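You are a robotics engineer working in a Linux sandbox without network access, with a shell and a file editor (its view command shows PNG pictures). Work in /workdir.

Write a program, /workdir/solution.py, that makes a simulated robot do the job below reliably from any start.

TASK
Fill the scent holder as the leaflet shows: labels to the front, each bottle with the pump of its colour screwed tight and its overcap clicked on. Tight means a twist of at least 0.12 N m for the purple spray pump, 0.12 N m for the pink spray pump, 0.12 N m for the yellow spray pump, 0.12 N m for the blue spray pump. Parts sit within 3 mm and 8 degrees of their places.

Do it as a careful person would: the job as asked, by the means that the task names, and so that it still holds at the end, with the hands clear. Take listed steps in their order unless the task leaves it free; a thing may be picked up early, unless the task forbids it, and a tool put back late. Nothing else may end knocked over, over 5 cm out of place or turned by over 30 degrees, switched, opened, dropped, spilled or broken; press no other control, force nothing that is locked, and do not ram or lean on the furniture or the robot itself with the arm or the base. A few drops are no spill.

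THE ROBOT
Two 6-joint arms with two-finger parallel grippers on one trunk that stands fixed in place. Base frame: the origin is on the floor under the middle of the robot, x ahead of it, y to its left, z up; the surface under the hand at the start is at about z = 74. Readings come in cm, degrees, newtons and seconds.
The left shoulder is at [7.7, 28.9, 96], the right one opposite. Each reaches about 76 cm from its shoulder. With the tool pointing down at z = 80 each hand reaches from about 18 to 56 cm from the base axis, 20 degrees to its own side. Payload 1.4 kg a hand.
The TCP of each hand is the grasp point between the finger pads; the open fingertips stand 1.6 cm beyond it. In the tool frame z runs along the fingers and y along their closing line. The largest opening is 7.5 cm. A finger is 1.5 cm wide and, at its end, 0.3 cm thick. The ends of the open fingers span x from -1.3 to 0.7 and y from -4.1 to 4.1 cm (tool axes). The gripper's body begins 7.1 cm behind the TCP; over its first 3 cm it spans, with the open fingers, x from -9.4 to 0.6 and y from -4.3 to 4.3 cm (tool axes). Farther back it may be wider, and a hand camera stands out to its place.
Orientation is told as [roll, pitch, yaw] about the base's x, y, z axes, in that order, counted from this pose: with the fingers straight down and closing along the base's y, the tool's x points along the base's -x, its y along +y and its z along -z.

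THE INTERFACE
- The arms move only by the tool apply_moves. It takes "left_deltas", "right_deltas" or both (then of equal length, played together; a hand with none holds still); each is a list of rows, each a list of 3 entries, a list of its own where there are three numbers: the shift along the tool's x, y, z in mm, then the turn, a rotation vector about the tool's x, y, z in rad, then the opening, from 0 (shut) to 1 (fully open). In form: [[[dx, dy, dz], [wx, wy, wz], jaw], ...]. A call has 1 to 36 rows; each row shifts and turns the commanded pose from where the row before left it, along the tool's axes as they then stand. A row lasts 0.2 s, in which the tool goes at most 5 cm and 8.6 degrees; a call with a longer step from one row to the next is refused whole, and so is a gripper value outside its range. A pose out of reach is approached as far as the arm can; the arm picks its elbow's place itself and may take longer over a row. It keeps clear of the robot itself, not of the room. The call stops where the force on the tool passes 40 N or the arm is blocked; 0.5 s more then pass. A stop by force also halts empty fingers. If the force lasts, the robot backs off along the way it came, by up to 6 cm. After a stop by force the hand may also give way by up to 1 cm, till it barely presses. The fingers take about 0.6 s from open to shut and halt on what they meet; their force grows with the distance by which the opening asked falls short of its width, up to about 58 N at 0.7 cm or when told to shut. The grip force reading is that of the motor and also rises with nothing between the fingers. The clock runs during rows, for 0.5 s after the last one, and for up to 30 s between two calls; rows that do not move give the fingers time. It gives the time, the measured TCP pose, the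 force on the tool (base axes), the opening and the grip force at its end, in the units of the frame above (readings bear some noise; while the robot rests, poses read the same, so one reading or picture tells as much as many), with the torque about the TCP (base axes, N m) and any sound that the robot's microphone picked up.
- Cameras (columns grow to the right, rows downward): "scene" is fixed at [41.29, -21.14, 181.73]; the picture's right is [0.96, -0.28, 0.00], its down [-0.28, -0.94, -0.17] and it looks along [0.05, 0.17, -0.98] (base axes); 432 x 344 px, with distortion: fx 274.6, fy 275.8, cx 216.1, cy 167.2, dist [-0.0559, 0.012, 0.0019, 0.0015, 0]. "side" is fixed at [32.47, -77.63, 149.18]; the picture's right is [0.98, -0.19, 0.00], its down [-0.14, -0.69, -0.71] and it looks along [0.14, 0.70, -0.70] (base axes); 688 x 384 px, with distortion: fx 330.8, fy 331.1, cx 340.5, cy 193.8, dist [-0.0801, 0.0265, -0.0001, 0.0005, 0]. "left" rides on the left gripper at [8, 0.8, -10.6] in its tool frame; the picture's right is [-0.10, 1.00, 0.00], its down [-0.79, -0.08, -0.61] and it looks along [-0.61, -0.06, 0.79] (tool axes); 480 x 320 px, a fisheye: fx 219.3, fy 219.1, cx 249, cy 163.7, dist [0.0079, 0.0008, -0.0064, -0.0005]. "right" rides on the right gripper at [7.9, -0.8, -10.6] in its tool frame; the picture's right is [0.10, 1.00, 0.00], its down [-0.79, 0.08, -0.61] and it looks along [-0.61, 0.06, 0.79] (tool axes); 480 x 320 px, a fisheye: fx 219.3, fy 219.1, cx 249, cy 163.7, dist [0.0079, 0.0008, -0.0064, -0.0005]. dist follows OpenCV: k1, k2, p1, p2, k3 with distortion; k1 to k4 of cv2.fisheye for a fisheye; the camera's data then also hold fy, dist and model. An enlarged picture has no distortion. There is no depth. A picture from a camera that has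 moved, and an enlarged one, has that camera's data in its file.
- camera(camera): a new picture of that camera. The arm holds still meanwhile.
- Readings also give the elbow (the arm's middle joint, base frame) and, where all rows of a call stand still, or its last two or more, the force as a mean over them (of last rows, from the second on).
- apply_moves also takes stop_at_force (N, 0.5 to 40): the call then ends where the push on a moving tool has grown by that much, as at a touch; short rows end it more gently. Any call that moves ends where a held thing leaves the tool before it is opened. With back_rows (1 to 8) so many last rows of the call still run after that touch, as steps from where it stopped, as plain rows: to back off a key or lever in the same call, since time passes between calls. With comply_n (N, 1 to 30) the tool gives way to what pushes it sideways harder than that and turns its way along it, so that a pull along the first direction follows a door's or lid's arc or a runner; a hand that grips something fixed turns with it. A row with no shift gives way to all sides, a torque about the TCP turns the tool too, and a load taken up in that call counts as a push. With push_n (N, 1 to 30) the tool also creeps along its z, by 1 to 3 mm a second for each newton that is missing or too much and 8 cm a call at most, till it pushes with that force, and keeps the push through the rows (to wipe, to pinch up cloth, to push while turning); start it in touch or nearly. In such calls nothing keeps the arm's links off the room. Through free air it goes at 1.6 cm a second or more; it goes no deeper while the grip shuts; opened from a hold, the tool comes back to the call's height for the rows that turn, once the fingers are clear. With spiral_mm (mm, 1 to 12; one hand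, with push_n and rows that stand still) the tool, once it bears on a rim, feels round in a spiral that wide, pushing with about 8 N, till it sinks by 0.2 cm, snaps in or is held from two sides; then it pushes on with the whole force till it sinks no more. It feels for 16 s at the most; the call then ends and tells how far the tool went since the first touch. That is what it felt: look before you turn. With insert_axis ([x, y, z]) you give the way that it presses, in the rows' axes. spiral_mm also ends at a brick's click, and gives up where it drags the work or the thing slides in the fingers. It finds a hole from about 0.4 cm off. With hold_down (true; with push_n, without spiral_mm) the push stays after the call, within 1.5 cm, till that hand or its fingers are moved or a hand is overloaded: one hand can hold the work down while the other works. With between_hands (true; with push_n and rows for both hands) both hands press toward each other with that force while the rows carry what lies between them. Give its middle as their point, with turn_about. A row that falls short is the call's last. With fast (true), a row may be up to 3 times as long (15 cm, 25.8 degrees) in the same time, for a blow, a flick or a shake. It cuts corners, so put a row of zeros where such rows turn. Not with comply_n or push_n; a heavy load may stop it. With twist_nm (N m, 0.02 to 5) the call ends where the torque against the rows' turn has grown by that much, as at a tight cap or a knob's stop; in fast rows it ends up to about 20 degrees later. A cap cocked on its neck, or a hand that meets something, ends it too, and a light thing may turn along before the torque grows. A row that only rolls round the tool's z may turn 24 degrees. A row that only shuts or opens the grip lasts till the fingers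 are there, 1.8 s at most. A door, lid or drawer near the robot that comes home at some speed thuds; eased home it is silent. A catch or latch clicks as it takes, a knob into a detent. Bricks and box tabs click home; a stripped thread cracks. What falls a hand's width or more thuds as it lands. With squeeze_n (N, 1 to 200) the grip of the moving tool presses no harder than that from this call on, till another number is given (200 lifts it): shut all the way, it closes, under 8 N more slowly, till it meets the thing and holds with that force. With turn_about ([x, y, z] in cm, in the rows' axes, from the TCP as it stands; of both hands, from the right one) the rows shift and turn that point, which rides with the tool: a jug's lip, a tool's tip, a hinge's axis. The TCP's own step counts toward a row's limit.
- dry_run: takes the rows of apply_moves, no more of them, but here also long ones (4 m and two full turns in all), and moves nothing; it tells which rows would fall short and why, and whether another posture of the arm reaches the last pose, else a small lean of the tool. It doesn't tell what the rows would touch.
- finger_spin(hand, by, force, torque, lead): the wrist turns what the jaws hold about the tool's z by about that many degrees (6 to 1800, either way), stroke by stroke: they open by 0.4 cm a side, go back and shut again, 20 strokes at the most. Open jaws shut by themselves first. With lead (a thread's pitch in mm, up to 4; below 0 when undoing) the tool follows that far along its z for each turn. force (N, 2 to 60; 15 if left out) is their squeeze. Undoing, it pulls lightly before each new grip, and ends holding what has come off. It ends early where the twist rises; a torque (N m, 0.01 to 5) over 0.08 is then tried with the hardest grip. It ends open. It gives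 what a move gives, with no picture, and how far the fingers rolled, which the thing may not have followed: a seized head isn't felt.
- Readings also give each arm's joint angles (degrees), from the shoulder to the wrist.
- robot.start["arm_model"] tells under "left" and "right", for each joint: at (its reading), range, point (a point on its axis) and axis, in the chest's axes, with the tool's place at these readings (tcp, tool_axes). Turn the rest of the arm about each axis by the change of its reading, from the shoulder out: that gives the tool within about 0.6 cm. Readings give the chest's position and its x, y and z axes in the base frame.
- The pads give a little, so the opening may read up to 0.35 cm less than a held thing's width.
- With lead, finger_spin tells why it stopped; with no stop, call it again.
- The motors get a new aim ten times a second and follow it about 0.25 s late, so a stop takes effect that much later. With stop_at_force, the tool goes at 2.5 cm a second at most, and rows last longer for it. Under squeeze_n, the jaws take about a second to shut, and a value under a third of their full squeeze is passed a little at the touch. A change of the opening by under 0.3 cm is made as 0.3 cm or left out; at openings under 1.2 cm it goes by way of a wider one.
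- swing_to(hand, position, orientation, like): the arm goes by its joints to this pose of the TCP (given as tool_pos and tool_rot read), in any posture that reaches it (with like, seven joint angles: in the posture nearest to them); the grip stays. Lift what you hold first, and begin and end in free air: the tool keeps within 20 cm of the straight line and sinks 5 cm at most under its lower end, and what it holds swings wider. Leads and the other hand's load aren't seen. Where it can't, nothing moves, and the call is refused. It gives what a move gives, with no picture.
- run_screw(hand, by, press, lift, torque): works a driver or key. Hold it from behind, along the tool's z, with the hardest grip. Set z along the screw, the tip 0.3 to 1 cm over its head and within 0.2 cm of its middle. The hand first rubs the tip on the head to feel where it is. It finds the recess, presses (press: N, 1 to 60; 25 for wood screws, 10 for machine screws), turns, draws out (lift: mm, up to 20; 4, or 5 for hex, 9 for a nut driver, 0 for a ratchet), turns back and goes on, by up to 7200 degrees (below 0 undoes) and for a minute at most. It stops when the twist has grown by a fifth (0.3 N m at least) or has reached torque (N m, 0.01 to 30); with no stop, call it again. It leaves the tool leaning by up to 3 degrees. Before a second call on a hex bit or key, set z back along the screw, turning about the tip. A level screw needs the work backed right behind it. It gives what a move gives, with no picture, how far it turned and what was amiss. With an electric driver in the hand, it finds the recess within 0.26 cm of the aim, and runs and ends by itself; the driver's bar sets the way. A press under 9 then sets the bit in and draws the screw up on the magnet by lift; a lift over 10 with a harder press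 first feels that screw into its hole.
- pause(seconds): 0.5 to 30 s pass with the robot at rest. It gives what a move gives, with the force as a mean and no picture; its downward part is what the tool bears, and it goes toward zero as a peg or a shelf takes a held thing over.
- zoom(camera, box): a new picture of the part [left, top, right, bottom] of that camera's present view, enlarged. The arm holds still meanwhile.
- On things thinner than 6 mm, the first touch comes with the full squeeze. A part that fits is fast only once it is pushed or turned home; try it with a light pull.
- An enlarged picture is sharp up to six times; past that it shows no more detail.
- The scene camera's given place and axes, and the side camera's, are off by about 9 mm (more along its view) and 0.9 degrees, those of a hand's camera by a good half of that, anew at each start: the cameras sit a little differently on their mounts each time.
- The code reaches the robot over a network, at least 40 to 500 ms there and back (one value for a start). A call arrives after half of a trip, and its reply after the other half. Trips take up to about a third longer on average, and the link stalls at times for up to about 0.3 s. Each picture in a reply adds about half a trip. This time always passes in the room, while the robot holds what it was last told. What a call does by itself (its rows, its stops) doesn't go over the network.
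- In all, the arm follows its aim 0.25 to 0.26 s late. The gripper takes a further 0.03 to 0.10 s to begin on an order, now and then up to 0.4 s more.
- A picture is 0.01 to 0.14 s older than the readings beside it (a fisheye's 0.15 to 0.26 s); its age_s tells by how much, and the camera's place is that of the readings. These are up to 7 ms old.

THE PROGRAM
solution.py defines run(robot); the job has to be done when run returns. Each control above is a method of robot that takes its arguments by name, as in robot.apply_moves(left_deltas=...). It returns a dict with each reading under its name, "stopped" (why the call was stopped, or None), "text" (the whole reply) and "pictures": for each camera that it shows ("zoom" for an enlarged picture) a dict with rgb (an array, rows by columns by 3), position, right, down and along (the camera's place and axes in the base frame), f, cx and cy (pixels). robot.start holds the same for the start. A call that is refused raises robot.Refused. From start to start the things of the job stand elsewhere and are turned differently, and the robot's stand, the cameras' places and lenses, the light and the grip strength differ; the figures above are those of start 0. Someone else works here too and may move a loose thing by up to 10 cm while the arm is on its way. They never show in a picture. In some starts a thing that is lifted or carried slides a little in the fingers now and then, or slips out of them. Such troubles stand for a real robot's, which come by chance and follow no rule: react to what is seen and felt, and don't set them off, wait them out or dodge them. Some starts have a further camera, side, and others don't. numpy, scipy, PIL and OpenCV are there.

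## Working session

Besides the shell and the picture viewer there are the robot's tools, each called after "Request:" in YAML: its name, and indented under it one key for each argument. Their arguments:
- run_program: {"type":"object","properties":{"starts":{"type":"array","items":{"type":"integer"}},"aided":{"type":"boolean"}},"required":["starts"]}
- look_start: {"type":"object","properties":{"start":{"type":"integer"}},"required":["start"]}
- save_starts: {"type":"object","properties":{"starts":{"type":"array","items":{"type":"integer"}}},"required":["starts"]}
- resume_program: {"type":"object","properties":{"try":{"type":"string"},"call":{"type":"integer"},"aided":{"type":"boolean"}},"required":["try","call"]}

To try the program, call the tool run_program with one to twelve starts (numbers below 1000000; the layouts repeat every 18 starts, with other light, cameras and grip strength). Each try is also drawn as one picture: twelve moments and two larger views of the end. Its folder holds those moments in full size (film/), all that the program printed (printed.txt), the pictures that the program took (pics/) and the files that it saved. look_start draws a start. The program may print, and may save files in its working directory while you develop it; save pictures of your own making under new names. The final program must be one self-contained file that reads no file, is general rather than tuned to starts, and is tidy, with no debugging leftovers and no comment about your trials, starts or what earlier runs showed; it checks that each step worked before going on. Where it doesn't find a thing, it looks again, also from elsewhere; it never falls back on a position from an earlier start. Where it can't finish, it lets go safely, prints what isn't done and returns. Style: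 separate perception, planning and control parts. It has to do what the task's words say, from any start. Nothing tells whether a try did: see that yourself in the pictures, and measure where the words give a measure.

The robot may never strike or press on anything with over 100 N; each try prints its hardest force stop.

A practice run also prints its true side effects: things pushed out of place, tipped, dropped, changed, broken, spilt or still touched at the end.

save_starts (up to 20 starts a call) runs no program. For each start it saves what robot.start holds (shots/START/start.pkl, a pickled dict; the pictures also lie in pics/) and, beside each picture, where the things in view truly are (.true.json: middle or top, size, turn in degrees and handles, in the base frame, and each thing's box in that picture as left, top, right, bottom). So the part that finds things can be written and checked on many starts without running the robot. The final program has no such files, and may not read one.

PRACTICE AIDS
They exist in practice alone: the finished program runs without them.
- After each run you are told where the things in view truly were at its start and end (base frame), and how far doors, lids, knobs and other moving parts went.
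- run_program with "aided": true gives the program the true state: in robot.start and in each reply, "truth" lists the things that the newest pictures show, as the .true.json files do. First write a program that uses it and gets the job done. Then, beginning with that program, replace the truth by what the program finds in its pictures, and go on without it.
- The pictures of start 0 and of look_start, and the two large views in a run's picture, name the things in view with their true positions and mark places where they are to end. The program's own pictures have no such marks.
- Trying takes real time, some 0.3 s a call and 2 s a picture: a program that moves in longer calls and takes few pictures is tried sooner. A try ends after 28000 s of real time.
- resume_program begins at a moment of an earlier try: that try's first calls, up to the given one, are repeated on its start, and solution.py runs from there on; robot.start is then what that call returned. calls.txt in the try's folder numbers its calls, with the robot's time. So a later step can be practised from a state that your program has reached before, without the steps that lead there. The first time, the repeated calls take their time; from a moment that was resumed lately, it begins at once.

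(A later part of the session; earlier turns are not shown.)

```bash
    def check_seat(self, bottle):
        """Makes sure that the bottle stands on the floor of its pocket, its label to the front."""
        goal = bottle.pose = self.scene.goal(bottle)
        bottle.label_odds = np.array([2.0, 0, 0, 0])
        arm, box = self.busy, outline_box(bottle, -0.7)
        self.travel(arm, self.planner.viewpoint(
            arm.hand, box, -self.planner.bearing(arm.hand, goal[:3, 3]), 35, but=[bottle, self.scene.holder]))
        self.locate(arm, bottle, 1.0)
        off = inverse(goal) @ bottle.pose
        if np.linalg.norm(off[:3, 3]) > 1.2:
            raise Setback(f"the {bottle} does not stand right in its pocket")
        bottle.placed = bottle.done = bool(abs(yaw_of(off)) < 8)
        if bottle.done:
            bottle.pose, bottle.label_odds = goal, np.array([8.0, 0, 0, 0])

    # ---- pumps

    def insert(self, arm, pump):
        """Threads the pump's tube into the bottle and sets its collar on the thread."""
        bottle = self.scene.bottles[pump.colour]
        mouth = bottle.pose @ shift(z=BOTTLE_HEIGHT)
        mouth = self.planner.best_yaw(arm.hand, pump, mouth, self.in_hand)

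        def sight(height=0.0):
            self.check_hold(arm)
            return (self.sight_axis(arm, pump.colour, None, BOTTLE_HEIGHT + height)
                    @ pose(mouth[:3, :3]))

        self.travel(arm, self.holding(mouth, TUBE_LENGTH + 2))
        self.feed(arm, lambda: sight(TUBE_LENGTH), 0.7, (0, 0, -TUBE_LENGTH), within=0.11, onward=3.2)
        try:
            arm.sink(self.holding(sight(), 1.3), self.in_hand[:3, 3], step=0.6, lag=1.3)
            self.feed(arm, sight, BOTTLE_HEIGHT - THREAD_START + 0.2, ahead=0.1)
        finally:
            self.release(arm)
        pump.pose, pump.placed = bottle.pose @ shift(z=THREAD_START), True

    def screw(self, pump):
        """Turns the collar stroke by stroke until it is down and the twist has clearly risen."""
        stroke = self.planner.stroke(pump)
        arm, hold = self.arms[stroke.hand], HOLDS["pump"]
        headings = np.linspace(stroke.first - 8, stroke.last, (stroke.first - stroke.last) // 25 + 2)
        feet = np.array([self.scene.bottles[pump.colour].pose[:3, 3]] * 2)
        height = pump.pose[2, 3] - feet[0, 2]

        def sight(end):
            """Notes where the bottle is seen from one end of the stroke."""
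            nonlocal height
            seen, height = self.sight_stack(arm, pump.colour, pump)
            feet[end] = apply(seen, (0, 0, height)) - height * UP
            if height > PUMP_SEAT + ENGAGED["pump"]:
                raise Setback(f"the {pump} is not on the thread")

        def at(heading, rise=0.0):
            share = (headings[0] - heading) / (headings[0] - headings[-1])
            return (shift(*feet[0] + share * (feet[1] - feet[0]) + (height + rise) * UP)
                    @ grasp_pose("pump", heading, stroke.lean))

        def swivel(first, last, step, rise=0.0):
            between = np.linspace(first, last, int(abs(last - first) / step) + 2)
            arm.follow(np.array([at(heading, rise) for heading in between[1:]]))

        arm.jaw = hold.opening
        self.travel(arm, at(stroke.first, hold.rise))
        sight(slice(None))
        arm.move(at(stroke.first, 2.5))
        arm.settle(at(stroke.first, 2.5), within=0.25, height=0.3)
        arm.move(at(stroke.first), 1.0)
        swivel(stroke.first, headings[0], 4)
        free, squeeze, turned, stalls = [arm.twist], self.TURNING_SQUEEZE, 0, 0
        while turned < self.MOST_TURNS * 360:
            sight(0 if turned else slice(None))
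            arm.settle(at(headings[0]), within=0.13)
            arm.set_jaw(0, squeeze)
            if abs(arm.width - hold.width + 0.15) > 0.45:
                raise Setback(f"the fingers miss the {pump}")
            twists, before = [], height
            for first, last in zip(headings, headings[1:]):
                swivel(first, last, 4, -0.1)
                twists.append(arm.twist)
                turned += first - last
                tight = len(twists) > 1 and min(twists[-2:]) - np.median(free) > self.TIGHT
                if tight:
                    break
            arm.set_jaw(hold.opening - 0.4)
            sight([] if tight else 1)
            stalls = stalls + 1 if tight else 0
            if tight and (height < PUMP_SEAT + 0.2 or stalls > 1 and turned > 700):
                arm.move(at(last, hold.rise), 1.0, 2.6)
                pump.pose, pump.done = self.scene.goal(pump), True
                return
            if height > PUMP_SEAT + 0.15:
                free += twists
            elif before < PUMP_SEAT + 0.08:
                squeeze = min(squeeze + 6, self.HARDEST_SQUEEZE)
            start = arm.q
            swivel(last, headings[0], 7)
            arm.learn(start, arm.sense)
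        raise Setback(f"the {pump} does not get tight")

    # ---- overcaps

    def cover(self, arm, cap):
        """Slips the cap over the pump's head and ferrule."""
        pump, head = self.scene.pumps[cap.colour], PUMP_HEIGHT - COLLAR_HEIGHT
        goal = self.planner.best_yaw(arm.hand, cap, self.scene.goal(cap), self.in_hand)

        def sight(height):
            self.check_hold(arm)
            return self.sight_axis(arm, cap.colour, pump, CAP_SEAT + height) @ pose(goal[:3, :3])

        self.travel(arm, self.holding(goal, head + 2.5))
        self.feed(arm, lambda: sight(head), 0.7, within=0.08)
        try:
            self.feed(arm, lambda: sight(FERRULE_HEIGHT), FERRULE_HEIGHT)
        finally:
            self.release(arm)
        cap.pose, cap.placed = self.scene.goal(cap), True

    def click(self, cap):
        """Presses on the cap with the shut fingers until it snaps home."""
        def snapped():
            return any(arm.heard("snap", "click") for arm in self.arms.values())

        def sight():
            seen, height = self.sight_stack(arm, cap.colour, cap)
            if height > CAP_SEAT + ENGAGED["cap"]:
                raise Setback(f"the {cap} sits too high on its pump")
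            return apply(seen, (0, 0, height + CAP_HEIGHT))

        hand, tool = self.planner.pressing(cap, apply(cap.pose, (0, 0, CAP_HEIGHT)), self.busy.hand)
        arm = self.arms[hand]
        arm.jaw = HOLDS["cap"].opening
        self.travel(arm, shift(z=3) @ tool)
        tool = shift(*sight() - apply(tool, FINGERTIP)) @ tool
        if not snapped():
            arm.set_jaw(0, 10)
            arm.move(shift(z=1.0) @ tool, 1.0)
            arm.settle(shift(z=0.6) @ tool, FINGERTIP, 0.22)
            arm.line_up(tool, FINGERTIP, within=0.1)
            arm.plunge(shift(z=-1) @ tool, FINGERTIP, lag=0.7)
            arm.press(FINGERTIP, range(5, 36, 3), snapped)
            arm.move(shift(z=3) @ arm.tool, 1.0)
            arm.set_jaw(HOLDS["cap"].opening)
            sight()
        cap.pose, cap.done = self.scene.goal(cap), snapped()

    # ---- the whole

    def prepare(self):
        """Finds all things and learns the arms' errors."""
        for hand, arm in self.arms.items():
            arm.swing(arm.model.joints(PARKED[hand])[0])
            self.parked.add(hand)
        for _ in self.sweep():
            if not self.scene.missing():
                break
        if self.scene.holder.pose is None:
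            raise Setback("the holder cannot be found")
        self.calibrate()

    def carry(self, thing, put_in_place):
        """Takes a thing to its place, or to the table if it needs another grip."""
        if not self.held:
            self.inspect(thing)
        direct = (thing.kind != "bottle" or thing.label_known) and not (self.held and self.mishaps > 1)
        plan = self.planner.transfer(thing, direct, self.held and (self.busy.hand, self.in_hand))
        arm = self.arms[plan.hand]
        if not self.held:
            self.pick(arm, thing, plan.grasp)
        if plan.final:
            put_in_place(arm, thing)
        else:
            self.set_down(arm, plan.goal)

    def free_hand(self, opening):
        """Gets the busy hand clear. What it still holds, it keeps."""
        arm = self.busy
        if self.held and arm.width < 0.6:
            self.held = None
        if not self.held and arm.width > 0.6 and arm.jaw == 0:
            arm.set_jaw(max(opening, min(arm.width + 1, FULL_OPENING)))
        self.withdraw(arm)

    def recover(self, thing):
        """Finds out how things stand after a setback."""
        self.busy.send([self.busy.aim] * 4)
        self.free_hand(HOLDS[thing.kind].opening)
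        self.mishaps += 1
        if self.held and self.mishaps < 4:
            self.check_hold(self.busy)
            return
        if self.held:
            self.put_away(self.busy)
        self.find(thing)

    def install(self, thing):
        """Puts a thing in its place and makes it fast, with as many new starts as it takes."""
        put_in_place, make_fast = {"bottle": (self.seat, self.check_seat),
                                   "pump": (self.insert, self.screw),
                                   "cap": (self.cover, self.click)}[thing.kind]
        upset = thing.pose is None
        for _ in range(self.ATTEMPTS):
            try:
                if upset:
                    self.recover(thing)
                if not thing.placed:
                    for arm in self.arms.values():
                        arm.sounds.clear()
                    self.carry(thing, put_in_place)
                if thing.placed:
                    make_fast(thing)
                if thing.done:
                    return
                upset = False
            except Setback as setback:
                thing.trouble, upset = setback, True
        self.let_go()

    def let_go(self):
        """Puts down what is held, and takes both hands away."""
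        with suppress(Setback):
            self.free_hand(0)
            if self.held:
                self.put_away(self.busy)
        for arm in self.arms.values():
            with suppress(Setback):
                self.park(arm)

    def work(self):
        self.prepare()
        for step in range(3):
            for colour in self.scene.order:
                parts = self.scene.parts(colour)
                if not self.held and all(part.done for part in parts[:step]):
                    self.install(parts[step])


def run(robot):
    job = Job(robot)
    try:
        job.work()
    except Setback as setback:
        print(f"Stopped: {setback}.")
    job.let_go()
    undone = [part for colour in COLOURS for part in job.scene.parts(colour) if not part.done]
    for part in undone:
        print(f"Not done: the {part}" + (f" ({part.trouble})." if part.trouble else "."))
    if not undone:
        print("The holder is filled.")
E
python3 - <<'E'
from ed import sub
sub('g','from collections import namedtuple\n','from collections import namedtuple\nfrom contextlib import suppress\n')
sub('g','HOLDER_HALF, HOLDER_HEIGHT, POCKET_FLOOR =','''# A pump is on its thread, and a cap over the ferrule, if no higher than this above its seat.
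ENGAGED = {"pump": 0.98, "cap": 0.55}
HOLDER_HALF, HOLDER_HEIGHT, POCKET_FLOOR =''')
sub('p','''    FOUND = 0.25
''','''    ASKEW = (2, 2, 0.4, 4, 4, 15)
    FOUND = 0.25
''')
sub('p','''        self.placed = self.done = False
''','''        self.placed = self.done = False
        self.trouble = None
''')
E
cat build.py; grep -n "Refused" src/*
```

```text
import glob,sys,subprocess
src=''.join(open(f).read() for f in sorted(glob.glob('/workdir/dev/src/[1-9]_*.py')))
for extra in sys.argv[1:]:
    if ':' in extra:
        r,t=extra.split(':'); f=sorted(glob.glob(f'/workdir/runs/{r}*/ck_*{t}*.b64'))[0]; n=int(f.split('ck_')[1][:4]); print(f.split('/')[-2],n)
        src+='\nCK=(%r,%d)\n'%(open(f).read(),n)
    else: src+='\n\n'+open('/workdir/dev/'+extra).read()
open('/workdir/solution.py','w').write(src)
subprocess.run('cd /workdir && python3 -c "import solution"',shell=True)
```

```bash
cd /workdir/dev; ls; wc -l src/*; cat src/1_geometry*
```

```text
_all.py
base0.py
base1.py
build.py
bundle.py
cam.py
camtrue.pkl
dbg.py
e1.py
e2.py
ed.py
fr.py
kin.py
kinerr.pkl
lg.sh
lib.py
m.png
m1.png
mont.py
ov.sh
plot.py
sfit.py
shapefit.py
shapes.py
src
src_bak1
src_bak2
src_bak3
st1.py
t1.py
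t10.py
t11.py
t12.py
t13.py
t14.py
t15.py
t2.py
t20.py
t21.py
t3.py
t4.py
t5.py
t6.py
t7.py
t8.py
t9.py
tr.py
vis.py
x1.py
x10.py
x11.py
x12.py
x13.py
x14.py
x2.py
x3.py
x4.py
x5.py
x6.py
x7.py
x8.py
x9.py
   390 src/1_geometry.py
   660 src/2_perception.py
   307 src/3_planning.py
   266 src/4_control.py
   654 src/5_job.py
  2277 total
"""Fill the scent holder: the bottles first, then their pumps, then their overcaps.

Lengths are in cm and angles in degrees, except joint angles and twists (radians).
Poses are 4 x 4 matrices in the base frame.

Parts of the file: geometry, perception, planning, control, and the job itself.
"""
import itertools
from collections import namedtuple
from contextlib import suppress
from functools import cached_property, lru_cache

import cv2
import numpy as np
from scipy.ndimage import maximum_filter1d
from scipy.optimize import least_squares
from scipy.spatial import ConvexHull
from scipy.spatial.transform import Rotation

# ======================================================================================
# Geometry
# ======================================================================================

TABLE = 74.0
HANDS = ("left", "right")
COLOURS = ("purple", "pink", "yellow", "blue")
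UP = np.array([0.0, 0.0, 1.0])
TOOL_DOWN = np.diag([-1.0, 1.0, -1.0])
FULL_OPENING = 7.5
# In the tool frame: how far along the fingers they grip, and the corner with which they press.
PAD, FINGERTIP = 0.9, np.array([0.5, 0.0, 1.6])

BOTTLE_HALF, BOTTLE_BEVEL, SHOULDER, BOTTLE_HEIGHT, NECK_RADIUS = 2.1, 0.42, 7.78, 9.8, 0.975
COLLAR_RADIUS, COLLAR_HEIGHT, PUMP_HEIGHT, TUBE_LENGTH = 1.35, 1.57, 3.97, 6.8
PUMP_SEAT, THREAD_START, THREAD_PITCH, FERRULE_HEIGHT = 8.5, 9.1, 0.3, 0.86
CAP_RADIUS, CAP_HEIGHT, CAP_SEAT = 1.235, 3.0, PUMP_SEAT + COLLAR_HEIGHT
# A pump is on its thread, and a cap over the ferrule, if no higher than this above its seat.
ENGAGED = {"pump": 0.98, "cap": 0.55}
HOLDER_HALF, HOLDER_HEIGHT, POCKET_FLOOR = (3.6, 14.6), 2.95, 0.8
POCKETS, POCKET_HALF = (10.8, 3.6, -3.6, -10.8), 2.22
STAND_HALF, STAND_HEIGHT = (11.0, 2.8), 7.4
STAND_SLOTS = (-8.4, -2.8, 2.8, 8.4)


class Setback(Exception):
    """A step did not go as planned; the scene has to be looked at again."""


def pose(rotation=None, position=(0, 0, 0)):
    out = np.eye(4)
    out[:3, 3] = position
    if rotation is not None:
        out[:3, :3] = rotation
    return out


def shift(x=0.0, y=0.0, z=0.0):
    return pose(None, (x, y, z))


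def inverse(T):
    return pose(T[:3, :3].T, -T[:3, :3].T @ T[:3, 3])


def apply(T, points):
    return np.asarray(points, float) @ T[:3, :3].T + T[:3, 3]


def turn(axes, *angles):
    """A pose that only turns, about the named moving axes."""
    return pose(Rotation.from_euler(axes, angles if len(axes) > 1 else angles[0],
                                    degrees=True).as_matrix())


def from_twist(x):
    return pose(Rotation.from_rotvec(x[3:]).as_matrix(), x[:3])


def to_twist(T):
    return np.r_[T[:3, 3], Rotation.from_matrix(T[:3, :3]).as_rotvec()]


def adjoint(T):
    """Carries a twist given in the frame T over into T's parent frame."""
    rotation = T[:3, :3]
    return np.block([[rotation, np.cross(T[:3, 3], rotation.T).T], [np.zeros((3, 3)), rotation]])


def yaw_of(T):
    return np.degrees(np.arctan2(T[1, 0], T[0, 0]))


def heading_of(tool):
    return np.degrees(np.arctan2(-tool[0, 1], tool[1, 1]))


def lean_of(T):
    return np.degrees(np.arccos(np.clip(T[2, 2], -1, 1)))


def is_lying(T):
    return abs(T[2, 2]) < 0.8


def levelled(T):
    """The pose turned about its own z so that its y is level."""
    return T @ turn("Z", wrap(np.degrees(np.arctan2(T[2, 1], T[2, 0])), 180))


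def wrap(angle, period=360.0):
    return (angle + period / 2) % period - period / 2


def distance(A, B):
    return np.linalg.norm(A[:3, 3] - B[:3, 3])


def standing(x, y, yaw=0.0, z=TABLE):
    return shift(x, y, z) @ turn("Z", yaw)


def tool_pose(position, heading, lean):
    """The tool with a level closing line, its fingers leaning toward `heading`."""
    return shift(*position) @ turn("ZY", heading, -lean) @ pose(TOOL_DOWN)


class Solid:
    """A convex piece of a thing. With `facing` it is a flat mark seen from one side."""

    def __init__(self, points, paint, facing=None):
        self.points = np.asarray(points, float)
        self.paint = paint
        self.facing = None if facing is None else np.array(facing, float)
        self.middle = self.points.mean(0)
        self.radius = np.linalg.norm(self.points - self.middle, axis=1).max()

    @cached_property
    def planes(self):
        if len(self.points) <= 12:
            return np.unique(ConvexHull(self.points).equations.round(4), axis=0)
        normals = np.vstack([lathe((1, 0), steps=16), UP, -UP])
        return np.c_[normals, -(self.points @ normals.T).max(0)]

    def gap(self, points):
        """How far these points lie outside the solid, at the least."""
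        return (points @ self.planes[:, :3].T + self.planes[:, 3]).max(-1)

    def entry(self, eye, points, margin=0.0):
        """How far along each sight line (1 at its point) the solid begins; inf if missed."""
        start = self.planes[:, :3] @ eye + self.planes[:, 3] - margin
        slope = (points - eye) @ self.planes[:, :3].T
        t = -start / np.where(slope == 0, 1e-12, slope)
        near = np.where(slope < 0, t, -np.inf).max(1)
        far = np.where(slope >= 0, t, np.inf).min(1)
        return np.where((near < far) & (far > 0), near, np.inf)


def lathe(*profile, steps=32):
    a = np.arange(steps) * 2 * np.pi / steps
    return np.vstack([np.c_[r * np.cos(a), r * np.sin(a), np.full(steps, z)] for r, z in profile])


def rounded_square(half_x, half_y, radius, z):
    a = np.linspace(0, np.pi / 2, 4)
    return np.vstack([np.c_[sx * (half_x - radius + radius * np.cos(a)),
                            sy * (half_y - radius + radius * np.sin(a)), np.full(4, z)]
                      for sx in (-1, 1) for sy in (-1, 1)])


def corners(xs, ys, zs):
    return np.array(list(itertools.product(xs, ys, zs)), float)


@lru_cache(None)
def bottle_shape(colour, label=False):
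    r = 0.5
    body = [rounded_square(*[BOTTLE_HALF - r + r * np.sin(a)] * 2, r * np.sin(a) + 1e-3, z)
            for a in np.linspace(0, np.pi / 2, 4)
            for z in (r - r * np.cos(a), SHOULDER - r + r * np.cos(a))]
    shape = [Solid(np.vstack(body), colour),
             Solid(lathe((NECK_RADIUS, SHOULDER), (NECK_RADIUS, BOTTLE_HEIGHT)), colour),
             Solid(lathe((0.68, BOTTLE_HEIGHT)), "hole", UP)]
    if label:
        shape.append(Solid(corners((-1.605, 1.605), [-BOTTLE_HALF - 0.02], (2.98, 6.8)), "white",
                           (0, -1, 0)))
    return tuple(shape)


@lru_cache(None)
def pump_shape(colour, tube=False):
    shape = [Solid(lathe((COLLAR_RADIUS, 0), (COLLAR_RADIUS, COLLAR_HEIGHT - 0.1),
                         (COLLAR_RADIUS - 0.1, COLLAR_HEIGHT)), colour),
             Solid(lathe((0.92, COLLAR_HEIGHT), (0.92, 2.33), steps=16), None),
             Solid(lathe((0.7, 2.78), (0.7, PUMP_HEIGHT - 0.08), (0.62, PUMP_HEIGHT)), "any")]
    if tube:
        shape += [Solid(lathe((0.55, 0), (0.55, -0.6), (0.3, -1.5), steps=16), None),
                  Solid(lathe((0.2, 0), (0.2, -TUBE_LENGTH), steps=16), "any")]
    return tuple(shape)


@lru_cache(None)
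def cap_shape(colour):
    top = (CAP_RADIUS - 0.105, CAP_HEIGHT)
    return (Solid(lathe((CAP_RADIUS, 0), (CAP_RADIUS, CAP_HEIGHT - 0.1), top), colour),
            Solid(lathe(top), "any", UP), Solid(lathe((CAP_RADIUS - 0.25, 0)), "hole", -UP))


@lru_cache(None)
def holder_shape(plates=()):
    shape = [Solid(np.vstack([rounded_square(*np.subtract(HOLDER_HALF, inset), 0.42, z)
                              for inset, z in ((0.07, 0), (0, 0.15), (0, HOLDER_HEIGHT))]), "wood")]
    opening = corners(*[(-POCKET_HALF, POCKET_HALF)] * 2, [HOLDER_HEIGHT])
    shape += [Solid(opening + [0, y, 0], "hole", UP) for y in POCKETS]
    shape += [Solid(corners([-HOLDER_HALF[0]], (y - 2.9, y + 2.9), (0.475, 2.48)), colour,
                    (-1, 0, 0)) for y, colour in zip(POCKETS, plates)]
    return tuple(shape)


@lru_cache(None)
def stand_shape():
    return (Solid(np.vstack([rounded_square(*STAND_HALF, 0.25, z) for z in (0, STAND_HEIGHT)]),
                  "wood"),)


@lru_cache(None)
def leaflet_shape():
    board = np.vstack([corners([0], (-21, 21), [0]), corners([14.8], (-21, 21), [26.4])])
    return (Solid(np.vstack([board, board + [0.3, 0, 0]]), "print"),
            Solid(np.vstack([board + [0.5, 0, 0], corners([19.3], (-21, 21), [0])]), None))


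def lying(radius, length):
    return shift(z=radius) @ turn("Y", 90) @ shift(z=-length / 2)


# The ways in which each kind may rest on a level top, with the yaws that look different.
RESTS = {"bottle": [(np.eye(4), range(0, 90, 18)), (lying(BOTTLE_HALF, SHOULDER), range(0, 360, 15))],
         "pump": [(lying(COLLAR_RADIUS, COLLAR_HEIGHT), range(0, 360, 15))],
         "cap": [(np.eye(4), [0]), (lying(CAP_RADIUS, CAP_HEIGHT), range(0, 360, 20)),
                 (shift(z=CAP_HEIGHT) @ turn("Y", 180), [0])]}


def raised(shape, height):
    return tuple(Solid(solid.points + height * UP, solid.paint, solid.facing) for solid in shape)


def squeezed(shape, direction, ratio):
    """The shape as it gives way between the fingers."""
    squeeze = np.eye(3) - (1 - ratio) * np.outer(direction, direction)
    return tuple(Solid(solid.points @ squeeze, solid.paint, solid.facing) for solid in shape)


# Sections of one finger in the tool frame: z, x from and to, y from and to beyond the pad.
FINGER = ((1.6, -0.57, 0.6, 0.01, 0.31), (-0.55, -2.3, 0.6, 0.03, 0.62),
          (-4.0, -5.6, 0.6, 0.29, 1.97), (-5.6, -8.0, 0.6, 0.3, 2.7))


@lru_cache(64)
def finger_shape(opening, sections=len(FINGER)):
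    shape = []
    for side in (1, -1):
        cuts = [corners((x0, x1), side * (opening / 2 + np.array([y0, y1])), [z])
                for z, x0, x1, y0, y1 in FINGER[:sections]]
        shape += [Solid(np.vstack(pair), "dark") for pair in zip(cuts, cuts[1:])]
    return tuple(shape)


class Chain:
    """The joints of one arm as the motors read them."""

    MOVING = [0, 1, 3, 4, 5, 6]

    def __init__(self, start, hand):
        model = start["arm_model"][hand]
        chest = pose(np.array(start["chest axes"]).T, start["chest position"])
        self.at = np.radians(np.array(model["at"])[self.MOVING])
        self.limits = np.radians(np.array(model["range"])[self.MOVING]).T
        axes = np.array(model["axis"])[self.MOVING] @ chest[:3, :3].T
        self.axes = axes / np.linalg.norm(axes, axis=1, keepdims=True)
        self.points = apply(chest, np.array(model["point"])[self.MOVING])
        tool = chest @ pose(np.array(model["tool_axes"]).T, model["tcp"])
        self.tool = pose(Rotation.from_matrix(tool[:3, :3]).as_matrix(), tool[:3, 3])
        along = (self.points[4] - self.points[5]) @ self.axes[5]
        self.wrist = self.points[5] + along * self.axes[5]

    def spin(self, joint, angles):
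        return Rotation.from_rotvec(np.outer(angles, self.axes[joint])).as_matrix()

    def forward(self, q):
        """Tool poses, joint points and joint axes for rows of joint angles."""
        q = np.atleast_2d(q)
        frame = np.tile(np.eye(4), (len(q), 1, 1))
        points, axes = [], []
        for j, point in enumerate(self.points):
            points.append(frame[:, :3, :3] @ point + frame[:, :3, 3])
            axes.append(frame[:, :3, :3] @ self.axes[j])
            step = np.tile(np.eye(4), (len(q), 1, 1))
            step[:, :3, :3] = self.spin(j, q[:, j] - self.at[j])
            step[:, :3, 3] = point - step[:, :3, :3] @ point
            frame = frame @ step
        return frame @ self.tool, np.stack(points, 1), np.stack(axes, 1)

    def jacobian(self, q, point):
        """Speed of `point` (cm) and of the tool's turning for each joint."""
        _, points, axes = self.forward(q)
        return np.vstack([np.cross(axes[0], point - points[0]).T, axes[0].T])

    def angle(self, joint, start, end):
        axis = self.axes[joint]
        return np.arctan2(np.cross(start, end) @ axis,
                          (start * end).sum(-1) - (start @ axis) * (end @ axis))

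    def inverse(self, poses):
        """Joint angles with the elbow up for rows of poses; nan where out of reach."""
        poses = np.reshape(poses, (-1, 4, 4))
        p, across = self.points, self.axes[1]
        motion = poses @ inverse(self.tool)
        wrist = motion[:, :3, :3] @ self.wrist + motion[:, :3, 3]
        base = self.angle(0, self.wrist - p[0], wrist - p[0])
        undo = self.spin(0, -base)
        wrist = p[0] + np.einsum("nij,nj->ni", undo, wrist - p[0])
        rest = undo @ motion[:, :3, :3]
        roll_axis = rest @ self.axes[5]
        sense = np.sign(np.cross(self.axes[4], self.axes[5]) @ across)
        swing = sense * (np.arcsin(np.clip(roll_axis @ across, -1, 1))
                         - np.arcsin(self.axes[5] @ across))
        pitch = self.angle(1, self.spin(4, swing) @ self.axes[5], roll_axis)
        rest = self.spin(4, -swing) @ self.spin(1, -pitch) @ rest
        roll = self.angle(5, across, rest @ across)
        goal = wrist - self.spin(1, pitch) @ (self.wrist - p[3]) - p[1]
        upper, fore = p[2] - p[1], p[3] - p[2]
        upper, fore, goal = (v - np.multiply.outer(v @ across, across) for v in (upper, fore, goal))
        cosine = (((goal ** 2).sum(1) - upper @ upper - fore @ fore)
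                  / (2 * np.linalg.norm(upper) * np.linalg.norm(fore)))
        elbow = np.arccos(np.clip(cosine, -1, 1)) - self.angle(2, upper, fore)
        shoulder = self.angle(1, upper + self.spin(2, elbow) @ fore, goal)
        q = self.at + np.c_[base, shoulder, elbow, pitch - shoulder - elbow, swing, roll]
        middle = self.limits.mean(0)
        q = middle + wrap(q - middle, 2 * np.pi)
        q[np.abs(cosine) > 1] = np.nan
        return q


class ArmModel:
    """Where hand and camera truly are: the chain, with joint offsets, sag and camera mount."""

    SPREAD = np.r_[np.radians([1, 1.5, 1.5, 3, 3, 3]), np.radians([0.8, 0.8, 0.8]), [0.4] * 3,
                   [0.5] * 3, np.radians([0.5] * 3)]

    def __init__(self, start, hand):
        self.chain = Chain(start, hand)
        self.errors = np.zeros(len(self.SPREAD))
        self.given_mount = inverse(read_pose(start, hand)) @ camera_pose(start["pictures"][hand])

    def true_joints(self, q):
        tool, points, _ = self.chain.forward(q)
        lever = np.linalg.norm(tool[:, None, :2, 3] - points[:, 1:4, :2], axis=2)
        true = np.atleast_2d(q) + self.errors[:6]
        true[:, 1:4] += self.errors[6:9] * (lever - [45, 28, 12]) / 25
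        return true

    def tools(self, q):
        return shift(*self.errors[9:12]) @ self.chain.forward(self.true_joints(q))[0]

    def tool(self, q):
        return self.tools(q)[0]

    @property
    def mount(self):
        return self.given_mount @ from_twist(self.errors[12:])

    def joints(self, poses):
        """Motor angles that truly bring the tool to these poses; nan where out of reach."""
        true = self.chain.inverse(shift(*-self.errors[9:12]) @ poses)
        q = np.nan_to_num(true)
        for _ in range(3):
            q = q - (self.true_joints(q) - np.nan_to_num(true))
        return np.where(np.isnan(true), np.nan, q)


def read_pose(reading, hand):
    rotation = Rotation.from_euler("xyz", reading[hand + "_tool_rot"], degrees=True).as_matrix()
    return pose(rotation @ TOOL_DOWN, reading[hand + "_tool_pos"])


def camera_pose(data):
    axes = np.array([data["right"], data["down"], data["along"]], float).T
    return pose(Rotation.from_matrix(axes).as_matrix(), data["position"])
```

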